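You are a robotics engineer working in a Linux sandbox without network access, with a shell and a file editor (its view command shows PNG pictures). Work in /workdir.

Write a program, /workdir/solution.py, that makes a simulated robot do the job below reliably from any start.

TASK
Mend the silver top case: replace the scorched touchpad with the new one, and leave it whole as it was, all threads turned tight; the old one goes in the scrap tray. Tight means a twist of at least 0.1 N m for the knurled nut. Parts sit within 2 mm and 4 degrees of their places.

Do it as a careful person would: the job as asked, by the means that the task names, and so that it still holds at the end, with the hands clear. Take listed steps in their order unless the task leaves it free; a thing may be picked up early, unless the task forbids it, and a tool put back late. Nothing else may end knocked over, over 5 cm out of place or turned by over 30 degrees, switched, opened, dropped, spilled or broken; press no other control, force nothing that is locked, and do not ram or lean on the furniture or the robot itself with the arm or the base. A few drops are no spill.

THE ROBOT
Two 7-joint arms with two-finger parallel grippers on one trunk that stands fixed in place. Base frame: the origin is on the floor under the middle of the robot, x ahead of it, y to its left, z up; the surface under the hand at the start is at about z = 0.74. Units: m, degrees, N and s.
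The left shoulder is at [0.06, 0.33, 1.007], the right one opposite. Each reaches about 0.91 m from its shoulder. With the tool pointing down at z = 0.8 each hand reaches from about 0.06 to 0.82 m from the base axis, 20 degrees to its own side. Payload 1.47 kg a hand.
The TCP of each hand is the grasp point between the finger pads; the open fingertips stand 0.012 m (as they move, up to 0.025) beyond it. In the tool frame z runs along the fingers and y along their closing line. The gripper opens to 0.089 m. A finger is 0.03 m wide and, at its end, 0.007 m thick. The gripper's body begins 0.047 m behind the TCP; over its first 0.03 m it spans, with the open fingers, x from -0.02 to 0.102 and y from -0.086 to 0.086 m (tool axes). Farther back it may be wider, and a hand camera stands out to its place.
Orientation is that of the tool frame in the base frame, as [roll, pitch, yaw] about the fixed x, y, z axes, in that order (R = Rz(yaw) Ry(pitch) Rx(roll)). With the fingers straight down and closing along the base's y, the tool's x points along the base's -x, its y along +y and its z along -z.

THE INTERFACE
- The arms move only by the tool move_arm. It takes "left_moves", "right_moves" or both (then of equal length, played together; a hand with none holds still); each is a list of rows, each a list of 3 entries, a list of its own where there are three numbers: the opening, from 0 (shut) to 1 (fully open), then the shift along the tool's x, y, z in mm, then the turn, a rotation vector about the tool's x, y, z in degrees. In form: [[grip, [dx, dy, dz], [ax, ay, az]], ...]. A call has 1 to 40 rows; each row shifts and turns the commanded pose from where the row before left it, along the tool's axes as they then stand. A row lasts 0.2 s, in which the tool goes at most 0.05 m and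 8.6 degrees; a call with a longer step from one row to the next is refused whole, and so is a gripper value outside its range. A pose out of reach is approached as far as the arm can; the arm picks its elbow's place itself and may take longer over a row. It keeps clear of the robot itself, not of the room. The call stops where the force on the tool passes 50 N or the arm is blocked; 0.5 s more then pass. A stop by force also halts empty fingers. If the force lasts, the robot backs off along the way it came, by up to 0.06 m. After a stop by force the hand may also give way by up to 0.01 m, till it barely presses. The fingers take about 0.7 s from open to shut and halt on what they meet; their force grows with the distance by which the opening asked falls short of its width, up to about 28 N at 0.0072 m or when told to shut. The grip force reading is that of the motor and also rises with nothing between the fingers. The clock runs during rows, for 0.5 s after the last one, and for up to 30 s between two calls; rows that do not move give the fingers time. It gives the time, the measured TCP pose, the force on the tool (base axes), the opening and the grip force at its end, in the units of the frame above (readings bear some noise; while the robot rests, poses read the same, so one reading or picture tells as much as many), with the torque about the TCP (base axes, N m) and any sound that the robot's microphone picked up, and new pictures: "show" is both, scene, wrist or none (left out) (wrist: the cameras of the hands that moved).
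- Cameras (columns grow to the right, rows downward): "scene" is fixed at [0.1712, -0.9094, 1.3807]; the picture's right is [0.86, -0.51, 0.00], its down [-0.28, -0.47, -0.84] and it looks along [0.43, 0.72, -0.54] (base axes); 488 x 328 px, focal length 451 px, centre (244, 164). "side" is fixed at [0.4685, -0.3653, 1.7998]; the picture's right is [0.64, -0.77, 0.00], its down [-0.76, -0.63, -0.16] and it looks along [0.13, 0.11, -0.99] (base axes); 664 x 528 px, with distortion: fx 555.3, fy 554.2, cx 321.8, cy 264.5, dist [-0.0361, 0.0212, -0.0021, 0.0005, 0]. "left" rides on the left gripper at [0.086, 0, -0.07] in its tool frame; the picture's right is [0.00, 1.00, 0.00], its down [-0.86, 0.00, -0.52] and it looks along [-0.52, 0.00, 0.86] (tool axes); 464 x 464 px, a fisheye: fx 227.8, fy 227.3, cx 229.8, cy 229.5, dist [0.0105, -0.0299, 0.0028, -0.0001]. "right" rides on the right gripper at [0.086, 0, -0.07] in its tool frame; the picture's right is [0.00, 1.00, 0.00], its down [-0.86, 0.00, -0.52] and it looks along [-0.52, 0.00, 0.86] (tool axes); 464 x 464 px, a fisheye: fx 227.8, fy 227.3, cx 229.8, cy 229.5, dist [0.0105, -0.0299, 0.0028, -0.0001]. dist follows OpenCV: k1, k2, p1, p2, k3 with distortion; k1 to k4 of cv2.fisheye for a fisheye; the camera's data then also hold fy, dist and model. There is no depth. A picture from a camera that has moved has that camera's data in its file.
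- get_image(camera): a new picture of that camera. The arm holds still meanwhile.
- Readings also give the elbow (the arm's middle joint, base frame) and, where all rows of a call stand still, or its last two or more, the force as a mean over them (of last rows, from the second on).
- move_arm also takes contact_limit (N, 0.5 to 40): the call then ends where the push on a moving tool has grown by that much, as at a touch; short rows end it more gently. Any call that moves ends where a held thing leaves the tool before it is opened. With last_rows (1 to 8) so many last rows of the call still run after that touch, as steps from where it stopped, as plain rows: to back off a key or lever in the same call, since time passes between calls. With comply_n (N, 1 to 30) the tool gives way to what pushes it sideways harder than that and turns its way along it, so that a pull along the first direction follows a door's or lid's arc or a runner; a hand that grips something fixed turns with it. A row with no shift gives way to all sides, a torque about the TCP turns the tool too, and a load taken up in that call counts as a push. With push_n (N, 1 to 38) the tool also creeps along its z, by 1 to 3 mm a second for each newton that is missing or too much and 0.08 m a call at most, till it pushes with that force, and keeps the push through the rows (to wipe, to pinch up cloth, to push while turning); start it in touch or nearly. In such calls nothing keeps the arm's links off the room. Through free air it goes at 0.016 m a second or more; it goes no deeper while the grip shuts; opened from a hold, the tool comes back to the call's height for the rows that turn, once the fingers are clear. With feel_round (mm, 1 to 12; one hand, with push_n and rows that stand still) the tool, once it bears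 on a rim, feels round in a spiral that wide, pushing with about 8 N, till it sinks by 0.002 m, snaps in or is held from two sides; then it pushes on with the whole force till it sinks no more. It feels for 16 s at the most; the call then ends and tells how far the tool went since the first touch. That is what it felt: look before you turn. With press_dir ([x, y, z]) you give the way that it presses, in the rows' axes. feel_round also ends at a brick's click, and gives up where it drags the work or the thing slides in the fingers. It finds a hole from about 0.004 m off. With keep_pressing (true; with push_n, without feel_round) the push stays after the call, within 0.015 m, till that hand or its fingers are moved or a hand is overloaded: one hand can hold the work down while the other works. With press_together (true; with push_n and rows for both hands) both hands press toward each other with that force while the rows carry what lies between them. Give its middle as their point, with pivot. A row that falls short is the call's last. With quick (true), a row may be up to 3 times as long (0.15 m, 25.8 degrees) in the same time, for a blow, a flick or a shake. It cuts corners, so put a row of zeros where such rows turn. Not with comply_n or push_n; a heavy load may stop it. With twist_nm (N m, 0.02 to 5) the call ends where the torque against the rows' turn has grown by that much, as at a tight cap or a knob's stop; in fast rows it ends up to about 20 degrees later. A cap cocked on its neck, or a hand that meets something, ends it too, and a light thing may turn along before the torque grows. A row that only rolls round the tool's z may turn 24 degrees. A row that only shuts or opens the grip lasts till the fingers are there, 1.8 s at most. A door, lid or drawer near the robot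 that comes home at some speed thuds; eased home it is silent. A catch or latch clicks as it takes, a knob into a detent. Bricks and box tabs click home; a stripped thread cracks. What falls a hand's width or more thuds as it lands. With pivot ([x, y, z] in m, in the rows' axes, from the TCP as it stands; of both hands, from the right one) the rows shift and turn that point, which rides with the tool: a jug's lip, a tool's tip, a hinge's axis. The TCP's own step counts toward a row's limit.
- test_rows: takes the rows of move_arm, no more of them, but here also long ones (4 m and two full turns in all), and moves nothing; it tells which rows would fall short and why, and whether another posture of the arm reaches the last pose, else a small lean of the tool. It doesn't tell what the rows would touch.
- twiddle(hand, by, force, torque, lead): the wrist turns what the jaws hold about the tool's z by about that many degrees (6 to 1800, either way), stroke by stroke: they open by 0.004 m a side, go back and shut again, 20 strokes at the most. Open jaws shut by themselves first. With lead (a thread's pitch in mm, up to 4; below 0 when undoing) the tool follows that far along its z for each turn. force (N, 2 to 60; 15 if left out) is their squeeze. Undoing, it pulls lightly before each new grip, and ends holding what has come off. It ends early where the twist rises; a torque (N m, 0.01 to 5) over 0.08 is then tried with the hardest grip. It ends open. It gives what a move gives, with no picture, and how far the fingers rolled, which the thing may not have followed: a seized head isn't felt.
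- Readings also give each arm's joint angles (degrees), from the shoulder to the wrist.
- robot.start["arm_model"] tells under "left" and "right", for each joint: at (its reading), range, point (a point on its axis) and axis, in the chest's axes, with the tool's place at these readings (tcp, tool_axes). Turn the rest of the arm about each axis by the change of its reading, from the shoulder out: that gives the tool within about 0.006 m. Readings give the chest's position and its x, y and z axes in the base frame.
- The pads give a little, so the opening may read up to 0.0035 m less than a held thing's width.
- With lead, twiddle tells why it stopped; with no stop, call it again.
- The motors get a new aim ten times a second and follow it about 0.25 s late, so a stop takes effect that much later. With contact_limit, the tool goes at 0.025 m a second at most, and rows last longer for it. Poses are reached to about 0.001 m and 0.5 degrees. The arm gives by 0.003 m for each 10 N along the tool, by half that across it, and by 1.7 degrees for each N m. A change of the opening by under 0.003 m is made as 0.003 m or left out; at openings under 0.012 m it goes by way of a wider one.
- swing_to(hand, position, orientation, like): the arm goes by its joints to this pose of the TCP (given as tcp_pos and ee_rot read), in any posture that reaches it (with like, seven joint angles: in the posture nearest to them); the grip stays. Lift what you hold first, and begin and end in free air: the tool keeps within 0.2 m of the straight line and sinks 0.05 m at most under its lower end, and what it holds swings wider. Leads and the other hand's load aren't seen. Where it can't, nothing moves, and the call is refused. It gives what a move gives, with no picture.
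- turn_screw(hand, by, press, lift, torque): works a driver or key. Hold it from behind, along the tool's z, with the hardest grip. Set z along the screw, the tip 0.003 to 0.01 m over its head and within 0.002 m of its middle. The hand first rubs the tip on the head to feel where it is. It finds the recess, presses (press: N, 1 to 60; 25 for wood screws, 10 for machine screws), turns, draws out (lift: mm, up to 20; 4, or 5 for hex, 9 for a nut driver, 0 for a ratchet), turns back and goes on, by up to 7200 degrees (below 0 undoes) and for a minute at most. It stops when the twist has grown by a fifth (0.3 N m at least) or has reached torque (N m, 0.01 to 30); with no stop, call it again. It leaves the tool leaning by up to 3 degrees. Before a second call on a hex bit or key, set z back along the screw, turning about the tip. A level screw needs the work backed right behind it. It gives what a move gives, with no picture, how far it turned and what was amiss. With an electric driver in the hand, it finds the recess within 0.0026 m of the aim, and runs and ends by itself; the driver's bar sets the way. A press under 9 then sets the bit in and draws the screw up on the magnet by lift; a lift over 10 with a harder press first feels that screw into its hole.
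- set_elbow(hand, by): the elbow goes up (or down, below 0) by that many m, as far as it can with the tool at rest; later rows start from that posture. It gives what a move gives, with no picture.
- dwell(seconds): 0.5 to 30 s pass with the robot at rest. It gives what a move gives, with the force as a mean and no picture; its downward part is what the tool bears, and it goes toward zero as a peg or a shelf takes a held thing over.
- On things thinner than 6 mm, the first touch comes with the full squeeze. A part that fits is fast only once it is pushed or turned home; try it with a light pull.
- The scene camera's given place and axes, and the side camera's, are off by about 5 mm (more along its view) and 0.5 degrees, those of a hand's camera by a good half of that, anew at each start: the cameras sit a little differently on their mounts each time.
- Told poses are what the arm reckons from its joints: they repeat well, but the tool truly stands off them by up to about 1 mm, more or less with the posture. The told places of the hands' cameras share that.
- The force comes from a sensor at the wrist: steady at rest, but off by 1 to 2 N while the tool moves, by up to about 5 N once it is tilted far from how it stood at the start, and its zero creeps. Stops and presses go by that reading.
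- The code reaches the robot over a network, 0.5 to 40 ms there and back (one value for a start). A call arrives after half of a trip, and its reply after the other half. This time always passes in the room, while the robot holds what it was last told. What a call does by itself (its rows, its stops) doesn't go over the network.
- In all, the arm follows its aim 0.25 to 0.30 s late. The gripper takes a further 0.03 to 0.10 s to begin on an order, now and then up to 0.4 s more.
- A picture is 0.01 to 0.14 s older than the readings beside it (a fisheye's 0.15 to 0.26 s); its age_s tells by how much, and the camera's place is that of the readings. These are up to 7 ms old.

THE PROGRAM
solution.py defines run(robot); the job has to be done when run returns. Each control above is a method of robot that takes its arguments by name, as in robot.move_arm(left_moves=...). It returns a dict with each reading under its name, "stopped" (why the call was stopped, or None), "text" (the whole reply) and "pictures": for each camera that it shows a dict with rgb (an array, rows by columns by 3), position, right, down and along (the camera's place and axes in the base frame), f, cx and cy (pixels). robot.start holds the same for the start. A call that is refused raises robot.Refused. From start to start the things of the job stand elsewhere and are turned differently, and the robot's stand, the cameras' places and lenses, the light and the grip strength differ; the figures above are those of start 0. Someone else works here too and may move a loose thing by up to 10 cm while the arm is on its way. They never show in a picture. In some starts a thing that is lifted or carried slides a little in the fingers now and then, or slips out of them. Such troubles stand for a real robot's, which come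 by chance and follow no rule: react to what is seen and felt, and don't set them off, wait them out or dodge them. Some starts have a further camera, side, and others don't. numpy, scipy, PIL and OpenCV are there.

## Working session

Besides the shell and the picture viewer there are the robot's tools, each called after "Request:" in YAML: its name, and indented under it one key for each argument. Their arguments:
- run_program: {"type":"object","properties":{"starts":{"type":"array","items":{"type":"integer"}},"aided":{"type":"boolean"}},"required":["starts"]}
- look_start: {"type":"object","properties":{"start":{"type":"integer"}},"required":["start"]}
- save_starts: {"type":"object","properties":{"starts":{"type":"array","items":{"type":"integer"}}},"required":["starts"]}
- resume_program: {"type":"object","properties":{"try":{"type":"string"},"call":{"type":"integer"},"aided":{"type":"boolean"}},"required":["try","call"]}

Start 0 reads:
time: 0.0
left_tcp_pos: [0.4609, -0.0405, 1.0118]
left_ee_rot: [-180.0, 0.0, 180.0]
left_ft_force: [0.0, 0.0, 0.0]
left_ft_torque: [0.0, 0.0, 0.0]
left_width: 0.0888
left_gripper_force: 0.1
left_joint angles: [36.4, 13.6, 7.2, 92.7, -1.8, 73.9, -136.1]
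left_elbow: [0.152, 0.2541, 1.2799]
right_tcp_pos: [0.3756, -0.3291, 1.0667]
right_ee_rot: [-180.0, 0.0, -179.9]
right_ft_force: [0.0, 0.0, 0.0]
right_ft_torque: [0.0, 0.0, 0.0]
right_width: 0.0888
right_gripper_force: 0.1
right_joint angles: [58.8, -45.9, -38.8, 128.0, -26.7, 90.7, -150.8]
right_elbow: [-0.006, -0.5022, 1.2401]
chest position: [-0.0, -0.0, 1.0069]
chest axes: [[1.0, 0.0004, 0.0], [-0.0004, 1.0, 0.0], [0.0, 0.0, 1.0]]
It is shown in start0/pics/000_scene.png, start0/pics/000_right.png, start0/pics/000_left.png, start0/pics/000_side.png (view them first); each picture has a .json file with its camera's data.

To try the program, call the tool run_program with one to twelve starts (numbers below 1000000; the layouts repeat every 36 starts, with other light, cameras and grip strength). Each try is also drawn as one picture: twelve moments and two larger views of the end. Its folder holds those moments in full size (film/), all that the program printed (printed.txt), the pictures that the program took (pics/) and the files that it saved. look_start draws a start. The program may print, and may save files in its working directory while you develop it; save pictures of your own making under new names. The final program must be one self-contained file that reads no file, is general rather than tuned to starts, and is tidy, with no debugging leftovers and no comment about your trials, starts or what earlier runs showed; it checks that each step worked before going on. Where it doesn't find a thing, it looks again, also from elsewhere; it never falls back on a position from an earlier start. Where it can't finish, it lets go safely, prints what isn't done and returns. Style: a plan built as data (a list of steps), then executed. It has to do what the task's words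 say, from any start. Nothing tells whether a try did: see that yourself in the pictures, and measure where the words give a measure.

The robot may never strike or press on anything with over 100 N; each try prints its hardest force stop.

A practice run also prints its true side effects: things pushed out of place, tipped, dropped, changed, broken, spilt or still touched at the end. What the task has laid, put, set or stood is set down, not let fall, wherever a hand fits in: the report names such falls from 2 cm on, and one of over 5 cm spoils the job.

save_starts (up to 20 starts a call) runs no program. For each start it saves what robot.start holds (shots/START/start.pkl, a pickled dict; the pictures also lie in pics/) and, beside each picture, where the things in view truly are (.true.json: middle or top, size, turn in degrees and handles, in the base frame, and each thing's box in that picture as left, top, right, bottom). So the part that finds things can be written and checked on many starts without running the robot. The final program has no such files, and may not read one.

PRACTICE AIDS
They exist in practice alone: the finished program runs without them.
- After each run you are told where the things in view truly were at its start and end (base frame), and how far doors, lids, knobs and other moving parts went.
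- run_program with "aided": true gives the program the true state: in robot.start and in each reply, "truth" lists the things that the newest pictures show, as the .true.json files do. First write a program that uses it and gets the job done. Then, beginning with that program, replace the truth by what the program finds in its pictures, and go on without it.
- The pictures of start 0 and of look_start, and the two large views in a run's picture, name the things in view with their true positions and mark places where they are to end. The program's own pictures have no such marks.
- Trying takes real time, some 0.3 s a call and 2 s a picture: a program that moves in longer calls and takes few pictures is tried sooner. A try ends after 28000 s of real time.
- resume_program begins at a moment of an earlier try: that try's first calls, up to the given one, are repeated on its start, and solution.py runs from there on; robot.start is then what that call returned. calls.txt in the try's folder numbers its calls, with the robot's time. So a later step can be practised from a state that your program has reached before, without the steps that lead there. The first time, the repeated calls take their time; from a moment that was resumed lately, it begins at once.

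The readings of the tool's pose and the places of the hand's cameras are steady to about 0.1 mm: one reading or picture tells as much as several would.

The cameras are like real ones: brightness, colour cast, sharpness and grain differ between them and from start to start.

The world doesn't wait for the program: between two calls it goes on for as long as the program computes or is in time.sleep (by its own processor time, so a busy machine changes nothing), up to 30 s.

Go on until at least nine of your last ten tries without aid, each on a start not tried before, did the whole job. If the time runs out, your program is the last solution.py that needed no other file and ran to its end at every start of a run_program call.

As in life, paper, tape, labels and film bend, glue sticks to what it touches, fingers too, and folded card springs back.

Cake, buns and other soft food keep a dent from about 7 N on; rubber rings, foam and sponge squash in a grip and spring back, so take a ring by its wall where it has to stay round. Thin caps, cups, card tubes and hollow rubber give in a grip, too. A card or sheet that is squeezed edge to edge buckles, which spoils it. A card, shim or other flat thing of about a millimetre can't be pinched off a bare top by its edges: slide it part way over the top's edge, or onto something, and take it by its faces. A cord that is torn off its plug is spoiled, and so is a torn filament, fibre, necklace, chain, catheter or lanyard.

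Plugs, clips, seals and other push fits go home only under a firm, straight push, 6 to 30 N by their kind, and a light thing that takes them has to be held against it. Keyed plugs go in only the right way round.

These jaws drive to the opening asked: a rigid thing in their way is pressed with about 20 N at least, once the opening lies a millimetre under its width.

```bash
cd /workdir; ls -laR . | head -50; for f in start0/pics/*.json; do echo $f; cat $f; echo; done; nproc; free -g; python3 -c "import cv2, scipy, numpy, sys; print(cv2.__version__, scipy.__version__, numpy.__version__, sys.version)"; pip list 2>/dev/null
```

```text
.:
total 16
drwxr-xr-x  4 agent agent 4096 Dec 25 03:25 .
drwxr-xr-x 22 root  root  4096 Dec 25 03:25 ..
drwxr-xr-x  2 agent agent 4096 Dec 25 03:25 pics
drwxr-xr-x  3 agent agent 4096 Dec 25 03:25 start0

./pics:
total 8
drwxr-xr-x 2 agent agent 4096 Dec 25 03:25 .
drwxr-xr-x 4 agent agent 4096 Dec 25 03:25 ..

./start0:
total 12
drwxr-xr-x 3 agent agent 4096 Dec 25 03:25 .
drwxr-xr-x 4 agent agent 4096 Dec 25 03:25 ..
drwxr-xr-x 2 agent agent 4096 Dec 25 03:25 pics

./start0/pics:
total 1236
drwxr-xr-x 2 agent agent   4096 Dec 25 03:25 .
drwxr-xr-x 3 agent agent   4096 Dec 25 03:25 ..
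-rw-r--r-- 1 agent agent    271 Jan  1  1970 000_left.json
-rw-r--r-- 1 agent agent 262900 Jan  1  1970 000_left.png
-rw-r--r-- 1 agent agent    269 Jan  1  1970 000_right.json
-rw-r--r-- 1 agent agent 278217 Jan  1  1970 000_right.png
-rw-r--r-- 1 agent agent    199 Jan  1  1970 000_scene.json
-rw-r--r-- 1 agent agent 244989 Jan  1  1970 000_scene.png
-rw-r--r-- 1 agent agent    276 Jan  1  1970 000_side.json
-rw-r--r-- 1 agent agent 448469 Jan  1  1970 000_side.png
start0/pics/000_left.json
{"position": [0.3749, -0.0399, 1.0816], "right": [0.0002, 1.0, -0.0002], "down": [0.8559, 0.0, 0.5171], "along": [0.5171, -0.0002, -0.8559], "f": 227.8, "cx": 229.8, "cy": 229.5, "fy": 227.3, "dist": [0.0105, -0.0299, 0.0028, -0.0001], "model": "fisheye", "age_s": 0.217}
start0/pics/000_right.json
{"position": [0.2895, -0.3286, 1.136], "right": [-0.0009, 1.0, 0.0002], "down": [0.856, 0.0007, 0.5171], "along": [0.5171, 0.0006, -0.856], "f": 227.8, "cx": 229.8, "cy": 229.5, "fy": 227.3, "dist": [0.0105, -0.0299, 0.0028, -0.0001], "model": "fisheye", "age_s": 0.24}
start0/pics/000_scene.json
{"position": [0.1712, -0.9094, 1.3807], "right": [0.8595, -0.5111, 0.0], "down": [-0.2768, -0.4655, -0.8406], "along": [0.4297, 0.7225, -0.5416], "f": 450.6, "cx": 244.0, "cy": 164.0, "age_s": 0.084}
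start0/pics/000_side.json
{"position": [0.4685, -0.3653, 1.7998], "right": [0.6407, -0.7678, 0.0], "down": [-0.7573, -0.632, -0.1645], "along": [0.1263, 0.1054, -0.9864], "f": 555.3, "cx": 321.8, "cy": 264.5, "fy": 554.2, "dist": [-0.0361, 0.0212, -0.0021, 0.0005, 0], "model": "radial", "age_s": 0.11}
2
               total        used        free      shared  buff/cache   available
Mem:               3           0           3           0           0           3
Swap:              0           0           0
4.12.0 1.16.1 2.3.5 3.13.15 (main, Aug  5 2026, 12:25:43) [GCC 15.3.0]
```

View /workdir/start0/pics/000_scene.png

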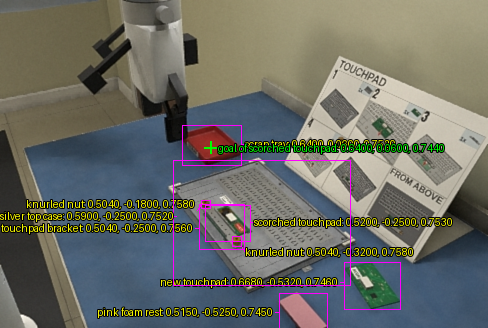

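View /workdir/start0/pics/000_side.png

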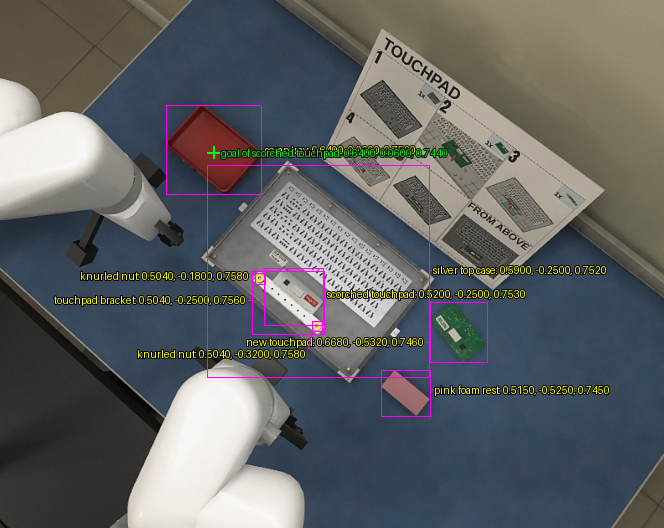

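View /workdir/start0/pics/000_left.png

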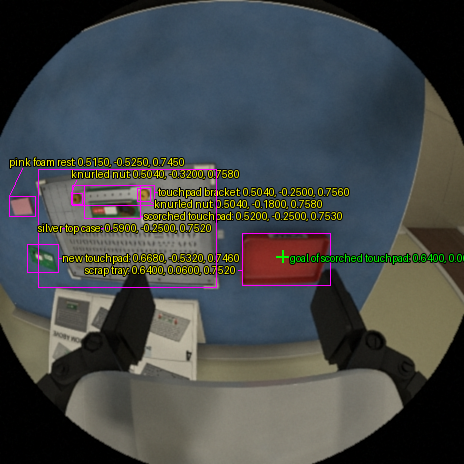

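View /workdir/start0/pics/000_right.png

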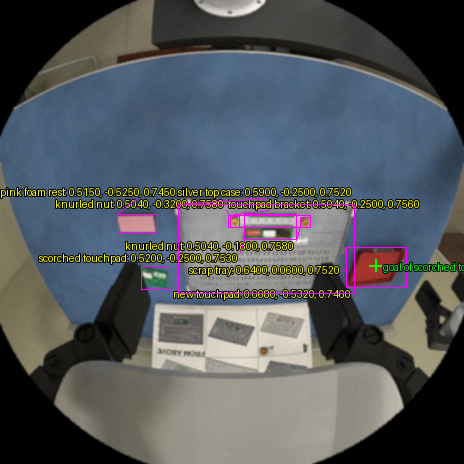

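Request:
save_starts:
  starts: [0,1,2,3,4,5,6,7,8,9,10,11,12,13,14,15,16,17,18,19]

```text
shots/0: start.pkl, pics/000_scene.true.json, pics/000_right.true.json, pics/000_left.true.json, pics/000_side.true.json
shots/1: start.pkl, pics/000_scene.true.json, pics/000_right.true.json, pics/000_left.true.json, pics/000_side.true.json
shots/2: start.pkl, pics/000_scene.true.json, pics/000_right.true.json, pics/000_left.true.json, pics/000_side.true.json
shots/3: start.pkl, pics/000_scene.true.json, pics/000_right.true.json, pics/000_left.true.json, pics/000_side.true.json
shots/4: start.pkl, pics/000_scene.true.json, pics/000_right.true.json, pics/000_left.true.json, pics/000_side.true.json
shots/5: start.pkl, pics/000_scene.true.json, pics/000_right.true.json, pics/000_left.true.json, pics/000_side.true.json
shots/6: start.pkl, pics/000_scene.true.json, pics/000_right.true.json, pics/000_left.true.json, pics/000_side.true.json
shots/7: start.pkl, pics/000_scene.true.json, pics/000_right.true.json, pics/000_left.true.json, pics/000_side.true.json
shots/8: start.pkl, pics/000_scene.true.json, pics/000_right.true.json, pics/000_left.true.json, pics/000_side.true.json
shots/9: start.pkl, pics/000_scene.true.json, pics/000_right.true.json, pics/000_left.true.json, pics/000_side.true.json
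shots/10: start.pkl, pics/000_scene.true.json, pics/000_right.true.json, pics/000_left.true.json, pics/000_side.true.json
shots/11: start.pkl, pics/000_scene.true.json, pics/000_right.true.json, pics/000_left.true.json, pics/000_side.true.json
shots/12: start.pkl, pics/000_scene.true.json, pics/000_right.true.json, pics/000_left.true.json, pics/000_side.true.json
shots/13: start.pkl, pics/000_scene.true.json, pics/000_right.true.json, pics/000_left.true.json, pics/000_side.true.json
shots/14: start.pkl, pics/000_scene.true.json, pics/000_right.true.json, pics/000_left.true.json, pics/000_side.true.json
shots/15: start.pkl, pics/000_scene.true.json, pics/000_right.true.json, pics/000_left.true.json, pics/000_side.true.json
shots/16: start.pkl, pics/000_scene.true.json, pics/000_right.true.json, pics/000_left.true.json, pics/000_side.true.json
shots/17: start.pkl, pics/000_scene.true.json, pics/000_right.true.json, pics/000_left.true.json, pics/000_side.true.json
shots/18: start.pkl, pics/000_scene.true.json, pics/000_right.true.json, pics/000_left.true.json, pics/000_side.true.json
shots/19: start.pkl, pics/000_scene.true.json, pics/000_right.true.json, pics/000_left.true.json, pics/000_side.true.json
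```

Request:
save_starts:
  starts: [20,21,22,23,24,25,26,27,28,29,30,31,32,33,34,35]

```text
shots/20: start.pkl, pics/000_scene.true.json, pics/000_right.true.json, pics/000_left.true.json, pics/000_side.true.json
shots/21: start.pkl, pics/000_scene.true.json, pics/000_right.true.json, pics/000_left.true.json, pics/000_side.true.json
shots/22: start.pkl, pics/000_scene.true.json, pics/000_right.true.json, pics/000_left.true.json, pics/000_side.true.json
shots/23: start.pkl, pics/000_scene.true.json, pics/000_right.true.json, pics/000_left.true.json, pics/000_side.true.json
shots/24: start.pkl, pics/000_scene.true.json, pics/000_right.true.json, pics/000_left.true.json, pics/000_side.true.json
shots/25: start.pkl, pics/000_scene.true.json, pics/000_right.true.json, pics/000_left.true.json, pics/000_side.true.json
shots/26: start.pkl, pics/000_scene.true.json, pics/000_right.true.json, pics/000_left.true.json, pics/000_side.true.json
shots/27: start.pkl, pics/000_scene.true.json, pics/000_right.true.json, pics/000_left.true.json, pics/000_side.true.json
shots/28: start.pkl, pics/000_scene.true.json, pics/000_right.true.json, pics/000_left.true.json, pics/000_side.true.json
shots/29: start.pkl, pics/000_scene.true.json, pics/000_right.true.json, pics/000_left.true.json, pics/000_side.true.json
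shots/30: start.pkl, pics/000_scene.true.json, pics/000_right.true.json, pics/000_left.true.json, pics/000_side.true.json
shots/31: start.pkl, pics/000_scene.true.json, pics/000_right.true.json, pics/000_left.true.json, pics/000_side.true.json
shots/32: start.pkl, pics/000_scene.true.json, pics/000_right.true.json, pics/000_left.true.json, pics/000_side.true.json
shots/33: start.pkl, pics/000_scene.true.json, pics/000_right.true.json, pics/000_left.true.json, pics/000_side.true.json
shots/34: start.pkl, pics/000_scene.true.json, pics/000_right.true.json, pics/000_left.true.json, pics/000_side.true.json
shots/35: start.pkl, pics/000_scene.true.json, pics/000_right.true.json, pics/000_left.true.json, pics/000_side.true.json
```

```bash
cd /workdir; ls -R shots/0; cat shots/0/pics/000_side.true.json; python3 -c "
import pickle
d=pickle.load(open('shots/0/start.pkl','rb'))
for k,v in d.items():
    if k=='pictures':
        for c,p in v.items(): print(c,{a:(b if a!='rgb' else b.shape) for a,b in p.items()})
    else: print(k,':',v)
"
```

```text
shots/0:
pics
start.pkl

shots/0/pics:
000_left.json
000_left.png
000_left.true.json
000_right.json
000_right.png
000_right.true.json
000_scene.json
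000_scene.png
000_scene.true.json
000_side.json
000_side.png
000_side.true.json
{"time_s": 0.0, "things": [{"name": "new touchpad", "centre": [0.668, -0.532, 0.746], "size": [0.1, 0.058, 0.012], "yaw": 76.0, "tilt": 0, "foot_top_z": [0.74, 0.752], "box": [430, 302, 487, 362]}, {"name": "touchpad bracket", "centre": [0.504, -0.25, 0.756], "size": [0.164, 0.022, 0.01], "yaw": -90.0, "tilt": 0, "foot_top_z": [0.751, 0.761], "box": [252, 271, 324, 334]}, {"name": "knurled nut", "centre": [0.504, -0.18, 0.758], "size": [0.018, 0.018, 0.011], "yaw": -90.0, "tilt": 0, "foot_top_z": [0.753, 0.764], "box": [255, 273, 265, 284]}, {"name": "knurled nut", "centre": [0.504, -0.32, 0.758], "size": [0.018, 0.018, 0.011], "yaw": -90.0, "tilt": 0, "foot_top_z": [0.753, 0.764], "box": [312, 321, 322, 331]}, {"name": "scorched touchpad", "centre": [0.52, -0.25, 0.753], "size": [0.1, 0.058, 0.012], "yaw": -90.0, "tilt": 0, "foot_top_z": [0.747, 0.759], "box": [264, 268, 323, 325]}, {"name": "scrap tray", "top": [0.64, 0.06, 0.744], "size": [0.152, 0.102], "yaw": -90.0}, {"name": "scrap tray", "centre": [0.64, 0.06, 0.752], "size": [0.16, 0.11, 0.024], "yaw": -90.0, "tilt": 0, "foot_top_z": [0.74, 0.764], "box": [166, 105, 261, 194]}, {"name": "silver top case", "centre": [0.59, -0.25, 0.752], "size": [0.354, 0.24, 0.016], "yaw": -90.0, "tilt": 0, "foot_top_z": [0.744, 0.759], "box": [207, 165, 429, 377]}, {"name": "pink foam rest", "centre": [0.515, -0.525, 0.745], "size": [0.084, 0.04, 0.01], "yaw": -90.0, "tilt": 0, "foot_top_z": [0.74, 0.75], "box": [381, 370, 430, 416]}]}stopped : None
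text : time: 0.0
left_tcp_pos: [0.4609, -0.0405, 1.0118]
left_ee_rot: [-180.0, 0.0, 180.0]
left_ft_force: [0.0, 0.0, 0.0]
left_ft_torque: [0.0, 0.0, 0.0]
left_width: 0.0888
left_gripper_force: 0.1
left_joint angles: [36.4, 13.6, 7.2, 92.7, -1.8, 73.9, -136.1]
left_elbow: [0.152, 0.2541, 1.2799]
right_tcp_pos: [0.3756, -0.3291, 1.0667]
right_ee_rot: [-180.0, 0.0, -179.9]
right_ft_force: [0.0, 0.0, 0.0]
right_ft_torque: [0.0, 0.0, 0.0]
right_width: 0.0888
right_gripper_force: 0.1
right_joint angles: [58.8, -45.9, -38.8, 128.0, -26.7, 90.7, -150.8]
right_elbow: [-0.006, -0.5022, 1.2401]
chest position: [-0.0, -0.0, 1.0069]
chest axes: [[1.0, 0.0004, 0.0], [-0.0004, 1.0, 0.0], [0.0, 0.0, 1.0]]
time : 0.0
left_tcp_pos : [0.4609, -0.0405, 1.0118]
left_ee_rot : [-180.0, 0.0, 180.0]
left_ft_force : [0.0, 0.0, 0.0]
left_ft_torque : [0.0, 0.0, 0.0]
left_width : 0.0888
left_gripper_force : 0.1
left_joint angles : [36.4, 13.6, 7.2, 92.7, -1.8, 73.9, -136.1]
left_elbow : [0.152, 0.2541, 1.2799]
right_tcp_pos : [0.3756, -0.3291, 1.0667]
right_ee_rot : [-180.0, 0.0, -179.9]
right_ft_force : [0.0, 0.0, 0.0]
right_ft_torque : [0.0, 0.0, 0.0]
right_width : 0.0888
right_gripper_force : 0.1
right_joint angles : [58.8, -45.9, -38.8, 128.0, -26.7, 90.7, -150.8]
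right_elbow : [-0.006, -0.5022, 1.2401]
chest position : [-0.0, -0.0, 1.0069]
chest axes : [[1.0, 0.0004, 0.0], [-0.0004, 1.0, 0.0], [0.0, 0.0, 1.0]]
scene {'position': array([ 0.1712, -0.9094,  1.3807]), 'right': array([ 0.8595, -0.5111,  0.    ]), 'down': array([-0.2768, -0.4655, -0.8406]), 'along': array([ 0.4297,  0.7225, -0.5416]), 'f': 450.6, 'cx': 244.0, 'cy': 164.0, 'age_s': 0.084, 'rgb': (328, 488, 3)}
right {'position': array([ 0.2895, -0.3286,  1.136 ]), 'right': array([-9.e-04,  1.e+00,  2.e-04]), 'down': array([8.560e-01, 7.000e-04, 5.171e-01]), 'along': array([ 5.171e-01,  6.000e-04, -8.560e-01]), 'f': 227.8, 'cx': 229.8, 'cy': 229.5, 'fy': 227.3, 'dist': array([ 0.0105, -0.0299,  0.0028, -0.0001]), 'model': 'fisheye', 'age_s': 0.24, 'rgb': (464, 464, 3)}
left {'position': array([ 0.3749, -0.0399,  1.0816]), 'right': array([ 2.e-04,  1.e+00, -2.e-04]), 'down': array([0.8559, 0.    , 0.5171]), 'along': array([ 5.171e-01, -2.000e-04, -8.559e-01]), 'f': 227.8, 'cx': 229.8, 'cy': 229.5, 'fy': 227.3, 'dist': array([ 0.0105, -0.0299,  0.0028, -0.0001]), 'model': 'fisheye', 'age_s': 0.217, 'rgb': (464, 464, 3)}
side {'position': array([ 0.4685, -0.3653,  1.7998]), 'right': array([ 0.6407, -0.7678,  0.    ]), 'down': array([-0.7573, -0.632 , -0.1645]), 'along': array([ 0.1263,  0.1054, -0.9864]), 'f': 555.3, 'cx': 321.8, 'cy': 264.5, 'fy': 554.2, 'dist': array([-0.0361,  0.0212, -0.0021,  0.0005,  0.    ]), 'model': 'radial', 'age_s': 0.11, 'rgb': (528, 664, 3)}
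arm_model : {'left': {'at': [36.42, 13.58, 7.25, 92.67, -1.76, 73.85, -136.05], 'range': [[-175.0, 175.0], [-116.0, 118.0], [-175.0, 175.0], [-3.0, 181.0], [-175.0, 175.0], [-95.0, 178.0], [-175.0, 175.0]], 'point': [[0.06, 0.33, 0.0], [0.06, 0.33, 0.0], [0.1154, 0.2891, 0.2848], [0.1522, 0.2538, 0.2726], [0.4061, 0.0121, 0.2518], [0.4061, 0.0121, 0.2518], [0.4608, -0.0406, 0.1548]], 'axis': [[0.0, 0.0, -1.0], [0.5937, 0.8047, 0.0], [-0.189, 0.1394, -0.972], [0.6877, 0.7254, -0.0296], [-0.6914, 0.6668, 0.278], [0.6942, 0.7198, -0.0001], [0.0, 0.0002, 1.0]], 'slides': [False, False, False, False, False, False, False], 'tcp': [0.4608, -0.0406, 0.005], 'tool_axes': [[-1.0, 0.0002, 0.0], [0.0002, 1.0, -0.0002], [0.0, -0.0002, -1.0]]}, 'right': {'at': [58.77, -45.86, -38.77, 128.03, -26.7, 90.65, -150.83], 'range': [[-175.0, 175.0], [-116.0, 118.0], [-175.0, 175.0], [-3.0, 181.0], [-175.0, 175.0], [-95.0, 178.0], [-175.0, 175.0]], 'point': [[0.06, -0.33, 0.0], [0.06, -0.33, 0.0], [-0.049, -0.5098, 0.204], [-0.0061, -0.5025, 0.2334], [0.3091, -0.3661, 0.3067], [0.3091, -0.3661, 0.3067], [0.3754, -0.329, 0.2097]], 'axis': [[0.0, 0.0, 1.0], [-0.8551, 0.5184, 0.0], [-0.3721, -0.6137, 0.6964], [-0.4406, 0.7771, 0.4494], [0.8727, 0.488, 0.0118], [-0.4881, 0.8728, 0.0002], [0.0003, 0.0004, -1.0]], 'slides': [False, False, False, False, False, False, False], 'tcp': [0.3755, -0.329, 0.0599], 'tool_axes': [[-1.0, -0.0008, -0.0003], [-0.0008, 1.0, 0.0004], [0.0003, 0.0004, -1.0]]}}
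```

```bash
cd /workdir; python3 -c "
import pickle,json
for s in range(36):
    d=pickle.load(open(f'shots/{s}/start.pkl','rb'))
    T={}
    for c in d['pictures']:
        for t in json.load(open(f'shots/{s}/pics/000_{c}.true.json'))['things']:
            if 'centre' in t: T[(t['name'],tuple(t['centre']))]=t
    print(s, list(d['pictures']), d['left_tcp_pos'], d['right_tcp_pos'], d['chest position'])
    for k,t in sorted(T.items()): print('     ',t['name'],t['centre'],t['size'],t['yaw'],t['tilt'],t['foot_top_z'])
" > all_truth.txt; head -120 all_truth.txt; python3 -c "
import cv2,numpy as np
for k in range(3):
    ims=[cv2.resize(cv2.imread(f'shots/{s}/pics/000_side.png'),(498,396),interpolation=cv2.INTER_AREA) for s in range(12*k,12*k+12)]
    cv2.imwrite(f'/tmp/m{k}.png',np.vstack([np.hstack(ims[i*4:i*4+4]) for i in range(3)]))
"
```

```text
0 ['scene', 'right', 'left', 'side'] [0.4609, -0.0405, 1.0118] [0.3756, -0.3291, 1.0667] [-0.0, -0.0, 1.0069]
      knurled nut [0.504, -0.32, 0.758] [0.018, 0.018, 0.011] -90.0 0 [0.753, 0.764]
      knurled nut [0.504, -0.18, 0.758] [0.018, 0.018, 0.011] -90.0 0 [0.753, 0.764]
      new touchpad [0.668, -0.532, 0.746] [0.1, 0.058, 0.012] 76.0 0 [0.74, 0.752]
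      pink foam rest [0.515, -0.525, 0.745] [0.084, 0.04, 0.01] -90.0 0 [0.74, 0.75]
      scorched touchpad [0.52, -0.25, 0.753] [0.1, 0.058, 0.012] -90.0 0 [0.747, 0.759]
      scrap tray [0.64, 0.06, 0.752] [0.16, 0.11, 0.024] -90.0 0 [0.74, 0.764]
      silver top case [0.59, -0.25, 0.752] [0.354, 0.24, 0.016] -90.0 0 [0.744, 0.759]
      touchpad bracket [0.504, -0.25, 0.756] [0.164, 0.022, 0.01] -90.0 0 [0.751, 0.761]
1 ['scene', 'right', 'left', 'side'] [0.4624, -0.0101, 1.0419] [0.3092, -0.4455, 1.0279] [0.0, 0.0, 1.0071]
      knurled nut [0.554, -0.37, 0.758] [0.018, 0.018, 0.011] -90.0 0 [0.753, 0.764]
      knurled nut [0.554, -0.23, 0.758] [0.018, 0.018, 0.011] -90.0 0 [0.753, 0.764]
      new touchpad [0.51, -0.613, 0.754] [0.1, 0.058, 0.012] -20.0 9 [0.74, 0.768]
      pink foam rest [0.472, -0.612, 0.745] [0.084, 0.04, 0.01] -57.0 0 [0.74, 0.75]
      scorched touchpad [0.57, -0.3, 0.753] [0.1, 0.058, 0.012] -90.0 0 [0.747, 0.759]
      scrap tray [0.69, 0.01, 0.752] [0.16, 0.11, 0.024] -90.0 0 [0.74, 0.764]
      touchpad bracket [0.554, -0.3, 0.756] [0.164, 0.022, 0.01] -90.0 0 [0.751, 0.761]
2 ['scene', 'right', 'left', 'side'] [0.462, 0.0208, 1.0506] [0.3788, -0.4592, 1.087] [0.0001, -0.0001, 1.0072]
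      knurled nut [0.504, -0.32, 0.758] [0.018, 0.018, 0.011] -90.0 0 [0.753, 0.764]
      knurled nut [0.504, -0.18, 0.758] [0.018, 0.018, 0.011] -90.0 0 [0.753, 0.764]
      new touchpad [0.438, -0.545, 0.753] [0.1, 0.058, 0.012] -53.0 11 [0.74, 0.767]
      pink foam rest [0.475, -0.545, 0.745] [0.084, 0.04, 0.01] -65.0 0 [0.74, 0.75]
      scorched touchpad [0.52, -0.25, 0.753] [0.1, 0.058, 0.012] -90.0 0 [0.747, 0.759]
      scrap tray [0.64, 0.06, 0.752] [0.16, 0.11, 0.024] -90.0 0 [0.74, 0.764]
      silver top case [0.59, -0.25, 0.752] [0.354, 0.24, 0.016] -90.0 0 [0.744, 0.759]
      touchpad bracket [0.504, -0.25, 0.756] [0.164, 0.022, 0.01] -90.0 0 [0.751, 0.761]
3 ['scene', 'right', 'left', 'side'] [0.4621, -0.0244, 1.0319] [0.3935, -0.5058, 1.0532] [0.0001, -0.0001, 1.007]
      knurled nut [0.554, -0.37, 0.758] [0.018, 0.018, 0.011] -90.0 0 [0.753, 0.764]
      knurled nut [0.554, -0.23, 0.758] [0.018, 0.018, 0.011] -90.0 0 [0.753, 0.764]
      new touchpad [0.469, -0.606, 0.746] [0.1, 0.058, 0.012] 35.0 0 [0.74, 0.752]
      pink foam rest [0.565, -0.575, 0.745] [0.084, 0.04, 0.01] -90.0 0 [0.74, 0.75]
      scorched touchpad [0.57, -0.3, 0.753] [0.1, 0.058, 0.012] -90.0 0 [0.747, 0.759]
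      scrap tray [0.69, 0.01, 0.752] [0.16, 0.11, 0.024] -90.0 0 [0.74, 0.764]
      silver top case [0.64, -0.3, 0.752] [0.354, 0.24, 0.016] -90.0 0 [0.744, 0.759]
      touchpad bracket [0.554, -0.3, 0.756] [0.164, 0.022, 0.01] -90.0 0 [0.751, 0.761]
4 ['scene', 'right', 'left', 'side'] [0.459, -0.0564, 0.9789] [0.3687, -0.4451, 1.0863] [0.0001, -0.0001, 1.007]
      knurled nut [0.604, -0.37, 0.758] [0.018, 0.018, 0.011] -90.0 0 [0.753, 0.764]
      knurled nut [0.604, -0.23, 0.758] [0.018, 0.018, 0.011] -90.0 0 [0.753, 0.764]
      new touchpad [0.491, -0.52, 0.746] [0.1, 0.058, 0.012] -108.0 0 [0.74, 0.752]
      pink foam rest [0.615, -0.575, 0.745] [0.084, 0.04, 0.01] -90.0 0 [0.74, 0.75]
      scorched touchpad [0.62, -0.3, 0.753] [0.1, 0.058, 0.012] -90.0 0 [0.747, 0.759]
      scrap tray [0.74, 0.01, 0.752] [0.16, 0.11, 0.024] -90.0 0 [0.74, 0.764]
      silver top case [0.69, -0.3, 0.752] [0.354, 0.24, 0.016] -90.0 0 [0.744, 0.759]
      touchpad bracket [0.604, -0.3, 0.756] [0.164, 0.022, 0.01] -90.0 0 [0.751, 0.761]
5 ['scene', 'right', 'left', 'side'] [0.3904, -0.0272, 1.0579] [0.4231, -0.4806, 1.0218] [-0.0, -0.0, 1.007]
      knurled nut [0.504, -0.42, 0.758] [0.018, 0.018, 0.011] -90.0 0 [0.753, 0.764]
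      knurled nut [0.504, -0.28, 0.758] [0.018, 0.018, 0.011] -90.0 0 [0.753, 0.764]
      new touchpad [0.323, -0.52, 0.746] [0.1, 0.058, 0.012] -39.0 0 [0.74, 0.752]
      pink foam rest [0.515, -0.625, 0.745] [0.084, 0.04, 0.01] -90.0 0 [0.74, 0.75]
      scorched touchpad [0.52, -0.35, 0.753] [0.1, 0.058, 0.012] -90.0 0 [0.747, 0.759]
      scrap tray [0.64, -0.04, 0.752] [0.16, 0.11, 0.024] -90.0 0 [0.74, 0.764]
      silver top case [0.59, -0.35, 0.752] [0.354, 0.24, 0.016] -90.0 0 [0.744, 0.759]
      touchpad bracket [0.504, -0.35, 0.756] [0.164, 0.022, 0.01] -90.0 0 [0.751, 0.761]
6 ['scene', 'right', 'left', 'side'] [0.5019, 0.022, 1.0826] [0.4497, -0.4182, 1.0005] [0.0, -0.0, 1.007]
      knurled nut [0.504, -0.32, 0.758] [0.018, 0.018, 0.011] -90.0 0 [0.753, 0.764]
      knurled nut [0.504, -0.18, 0.758] [0.018, 0.018, 0.011] -90.0 0 [0.753, 0.764]
      new touchpad [0.576, -0.536, 0.752] [0.1, 0.058, 0.012] 90.0 9 [0.74, 0.764]
      pink foam rest [0.532, -0.524, 0.745] [0.084, 0.04, 0.01] -102.0 0 [0.74, 0.75]
      scorched touchpad [0.52, -0.25, 0.753] [0.1, 0.058, 0.012] -90.0 0 [0.747, 0.759]
      scrap tray [0.64, 0.06, 0.752] [0.16, 0.11, 0.024] -90.0 0 [0.74, 0.764]
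      silver top case [0.59, -0.25, 0.752] [0.354, 0.24, 0.016] -90.0 0 [0.744, 0.759]
      touchpad bracket [0.504, -0.25, 0.756] [0.164, 0.022, 0.01] -90.0 0 [0.751, 0.761]
7 ['scene', 'right', 'left', 'side'] [0.4597, -0.0554, 1.0013] [0.4252, -0.4795, 1.0408] [0.0, 0.0, 1.0069]
      knurled nut [0.504, -0.32, 0.758] [0.018, 0.018, 0.011] -90.0 0 [0.753, 0.764]
      knurled nut [0.504, -0.18, 0.758] [0.018, 0.018, 0.011] -90.0 0 [0.753, 0.764]
      new touchpad [0.421, -0.5, 0.746] [0.1, 0.058, 0.012] -92.0 0 [0.74, 0.752]
      pink foam rest [0.515, -0.525, 0.745] [0.084, 0.04, 0.01] -90.0 0 [0.74, 0.75]
      scorched touchpad [0.52, -0.25, 0.753] [0.1, 0.058, 0.012] -90.0 0 [0.747, 0.759]
      scrap tray [0.64, 0.06, 0.752] [0.16, 0.11, 0.024] -90.0 0 [0.74, 0.764]
      silver top case [0.59, -0.25, 0.752] [0.354, 0.24, 0.016] -90.0 0 [0.744, 0.759]
      touchpad bracket [0.504, -0.25, 0.756] [0.164, 0.022, 0.01] -90.0 0 [0.751, 0.761]
8 ['scene', 'right', 'left', 'side'] [0.3904, -0.0346, 1.0872] [0.4274, -0.4777, 1.0505] [-0.0001, -0.0002, 1.0069]
      knurled nut [0.604, -0.42, 0.758] [0.018, 0.018, 0.011] -90.0 0 [0.753, 0.764]
      knurled nut [0.604, -0.28, 0.758] [0.018, 0.018, 0.011] -90.0 0 [0.753, 0.764]
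      new touchpad [0.495, -0.626, 0.746] [0.1, 0.058, 0.012] -5.0 0 [0.74, 0.752]
      pink foam rest [0.615, -0.625, 0.745] [0.084, 0.04, 0.01] -90.0 0 [0.74, 0.75]
      scorched touchpad [0.62, -0.35, 0.753] [0.1, 0.058, 0.012] -90.0 0 [0.747, 0.759]
      silver top case [0.69, -0.35, 0.752] [0.354, 0.24, 0.016] -90.0 0 [0.744, 0.759]
      touchpad bracket [0.604, -0.35, 0.756] [0.164, 0.022, 0.01] -90.0 0 [0.751, 0.761]
9 ['scene', 'right', 'left', 'side'] [0.4629, -0.0008, 1.0836] [0.2829, -0.3993, 1.0031] [-0.0001, 0.0, 1.007]
      knurled nut [0.504, -0.37, 0.758] [0.018, 0.018, 0.011] -90.0 0 [0.753, 0.764]
      knurled nut [0.504, -0.23, 0.758] [0.018, 0.018, 0.011] -90.0 0 [0.753, 0.764]
      new touchpad [0.664, -0.645, 0.746] [0.1, 0.058, 0.012] -85.0 0 [0.74, 0.752]
      pink foam rest [0.515, -0.575, 0.745] [0.084, 0.04, 0.01] -90.0 0 [0.74, 0.75]
      scorched touchpad [0.52, -0.3, 0.753] [0.1, 0.058, 0.012] -90.0 0 [0.747, 0.759]
      scrap tray [0.64, 0.01, 0.752] [0.16, 0.11, 0.024] -90.0 0 [0.74, 0.764]
      silver top case [0.59, -0.3, 0.752] [0.354, 0.24, 0.016] -90.0 0 [0.744, 0.759]
      touchpad bracket [0.504, -0.3, 0.756] [0.164, 0.022, 0.01] -90.0 0 [0.751, 0.761]
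10 ['scene', 'right', 'left', 'side'] [0.3872, -0.0605, 1.0824] [0.4139, -0.4892, 1.0672] [0.0001, -0.0001, 1.0071]
      knurled nut [0.554, -0.37, 0.758] [0.018, 0.018, 0.011] -90.0 0 [0.753, 0.764]
      knurled nut [0.554, -0.23, 0.758] [0.018, 0.018, 0.011] -90.0 0 [0.753, 0.764]
      new touchpad [0.608, -0.649, 0.753] [0.1, 0.058, 0.012] -56.0 8 [0.74, 0.767]
      pink foam rest [0.646, -0.642, 0.745] [0.084, 0.04, 0.01] -85.0 0 [0.74, 0.75]
      scorched touchpad [0.57, -0.3, 0.753] [0.1, 0.058, 0.012] -90.0 0 [0.747, 0.759]
      silver top case [0.64, -0.3, 0.752] [0.354, 0.24, 0.016] -90.0 0 [0.744, 0.759]
      touchpad bracket [0.554, -0.3, 0.756] [0.164, 0.022, 0.01] -90.0 0 [0.751, 0.761]
11 ['scene', 'right', 'left', 'side'] [0.4625, 0.0199, 1.0486] [0.4183, -0.485, 1.0346] [0.0001, -0.0001, 1.0069]
      knurled nut [0.554, -0.37, 0.758] [0.018, 0.018, 0.011] -90.0 0 [0.753, 0.764]
      knurled nut [0.554, -0.23, 0.758] [0.018, 0.018, 0.011] -90.0 0 [0.753, 0.764]
      new touchpad [0.707, -0.564, 0.746] [0.1, 0.058, 0.012] -25.0 0 [0.74, 0.752]
      pink foam rest [0.565, -0.575, 0.745] [0.084, 0.04, 0.01] -90.0 0 [0.74, 0.75]
      scorched touchpad [0.57, -0.3, 0.753] [0.1, 0.058, 0.012] -90.0 0 [0.747, 0.759]
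      scrap tray [0.69, 0.01, 0.752] [0.16, 0.11, 0.024] -90.0 0 [0.74, 0.764]
      silver top case [0.64, -0.3, 0.752] [0.354, 0.24, 0.016] -90.0 0 [0.744, 0.759]
      touchpad bracket [0.554, -0.3, 0.756] [0.164, 0.022, 0.01] -90.0 0 [0.751, 0.761]
12 ['scene', 'right', 'left', 'side'] [0.503, 0.0272, 0.9943] [0.3683, -0.4349, 0.9974] [0.0003, -0.0001, 1.0069]
      knurled nut [0.504, -0.32, 0.758] [0.018, 0.018, 0.011] -90.0 0 [0.753, 0.764]
      knurled nut [0.504, -0.18, 0.758] [0.018, 0.018, 0.011] -90.0 0 [0.753, 0.764]
      new touchpad [0.514, -0.477, 0.753] [0.1, 0.058, 0.012] 174.0 15 [0.74, 0.767]
      pink foam rest [0.48, -0.526, 0.745] [0.084, 0.04, 0.01] -94.0 0 [0.74, 0.75]
      scorched touchpad [0.52, -0.25, 0.753] [0.1, 0.058, 0.012] -90.0 0 [0.747, 0.759]
      scrap tray [0.64, 0.06, 0.752] [0.16, 0.11, 0.024] -90.0 0 [0.74, 0.764]
      silver top case [0.59, -0.25, 0.752] [0.354, 0.24, 0.016] -90.0 0 [0.744, 0.759]
      touchpad bracket [0.504, -0.25, 0.756] [0.164, 0.022, 0.01] -90.0 0 [0.751, 0.761]
13 ['scene', 'right', 'left', 'side'] [0.4619, -0.0301, 1.0083] [0.386, -0.4867, 1.0865] [0.0, 0.0001, 1.007]
      knurled nut [0.554, -0.37, 0.758] [0.018, 0.018, 0.011] -90.0 0 [0.753, 0.764]
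      knurled nut [0.554, -0.23, 0.758] [0.018, 0.018, 0.011] -90.0 0 [0.753, 0.764]
      new touchpad [0.433, -0.517, 0.751] [0.1, 0.058, 0.012] -74.0 5 [0.74, 0.762]
      pink foam rest [0.485, -0.571, 0.745] [0.084, 0.04, 0.01] -120.0 0 [0.74, 0.75]
      scorched touchpad [0.57, -0.3, 0.753] [0.1, 0.058, 0.012] -90.0 0 [0.747, 0.759]
```

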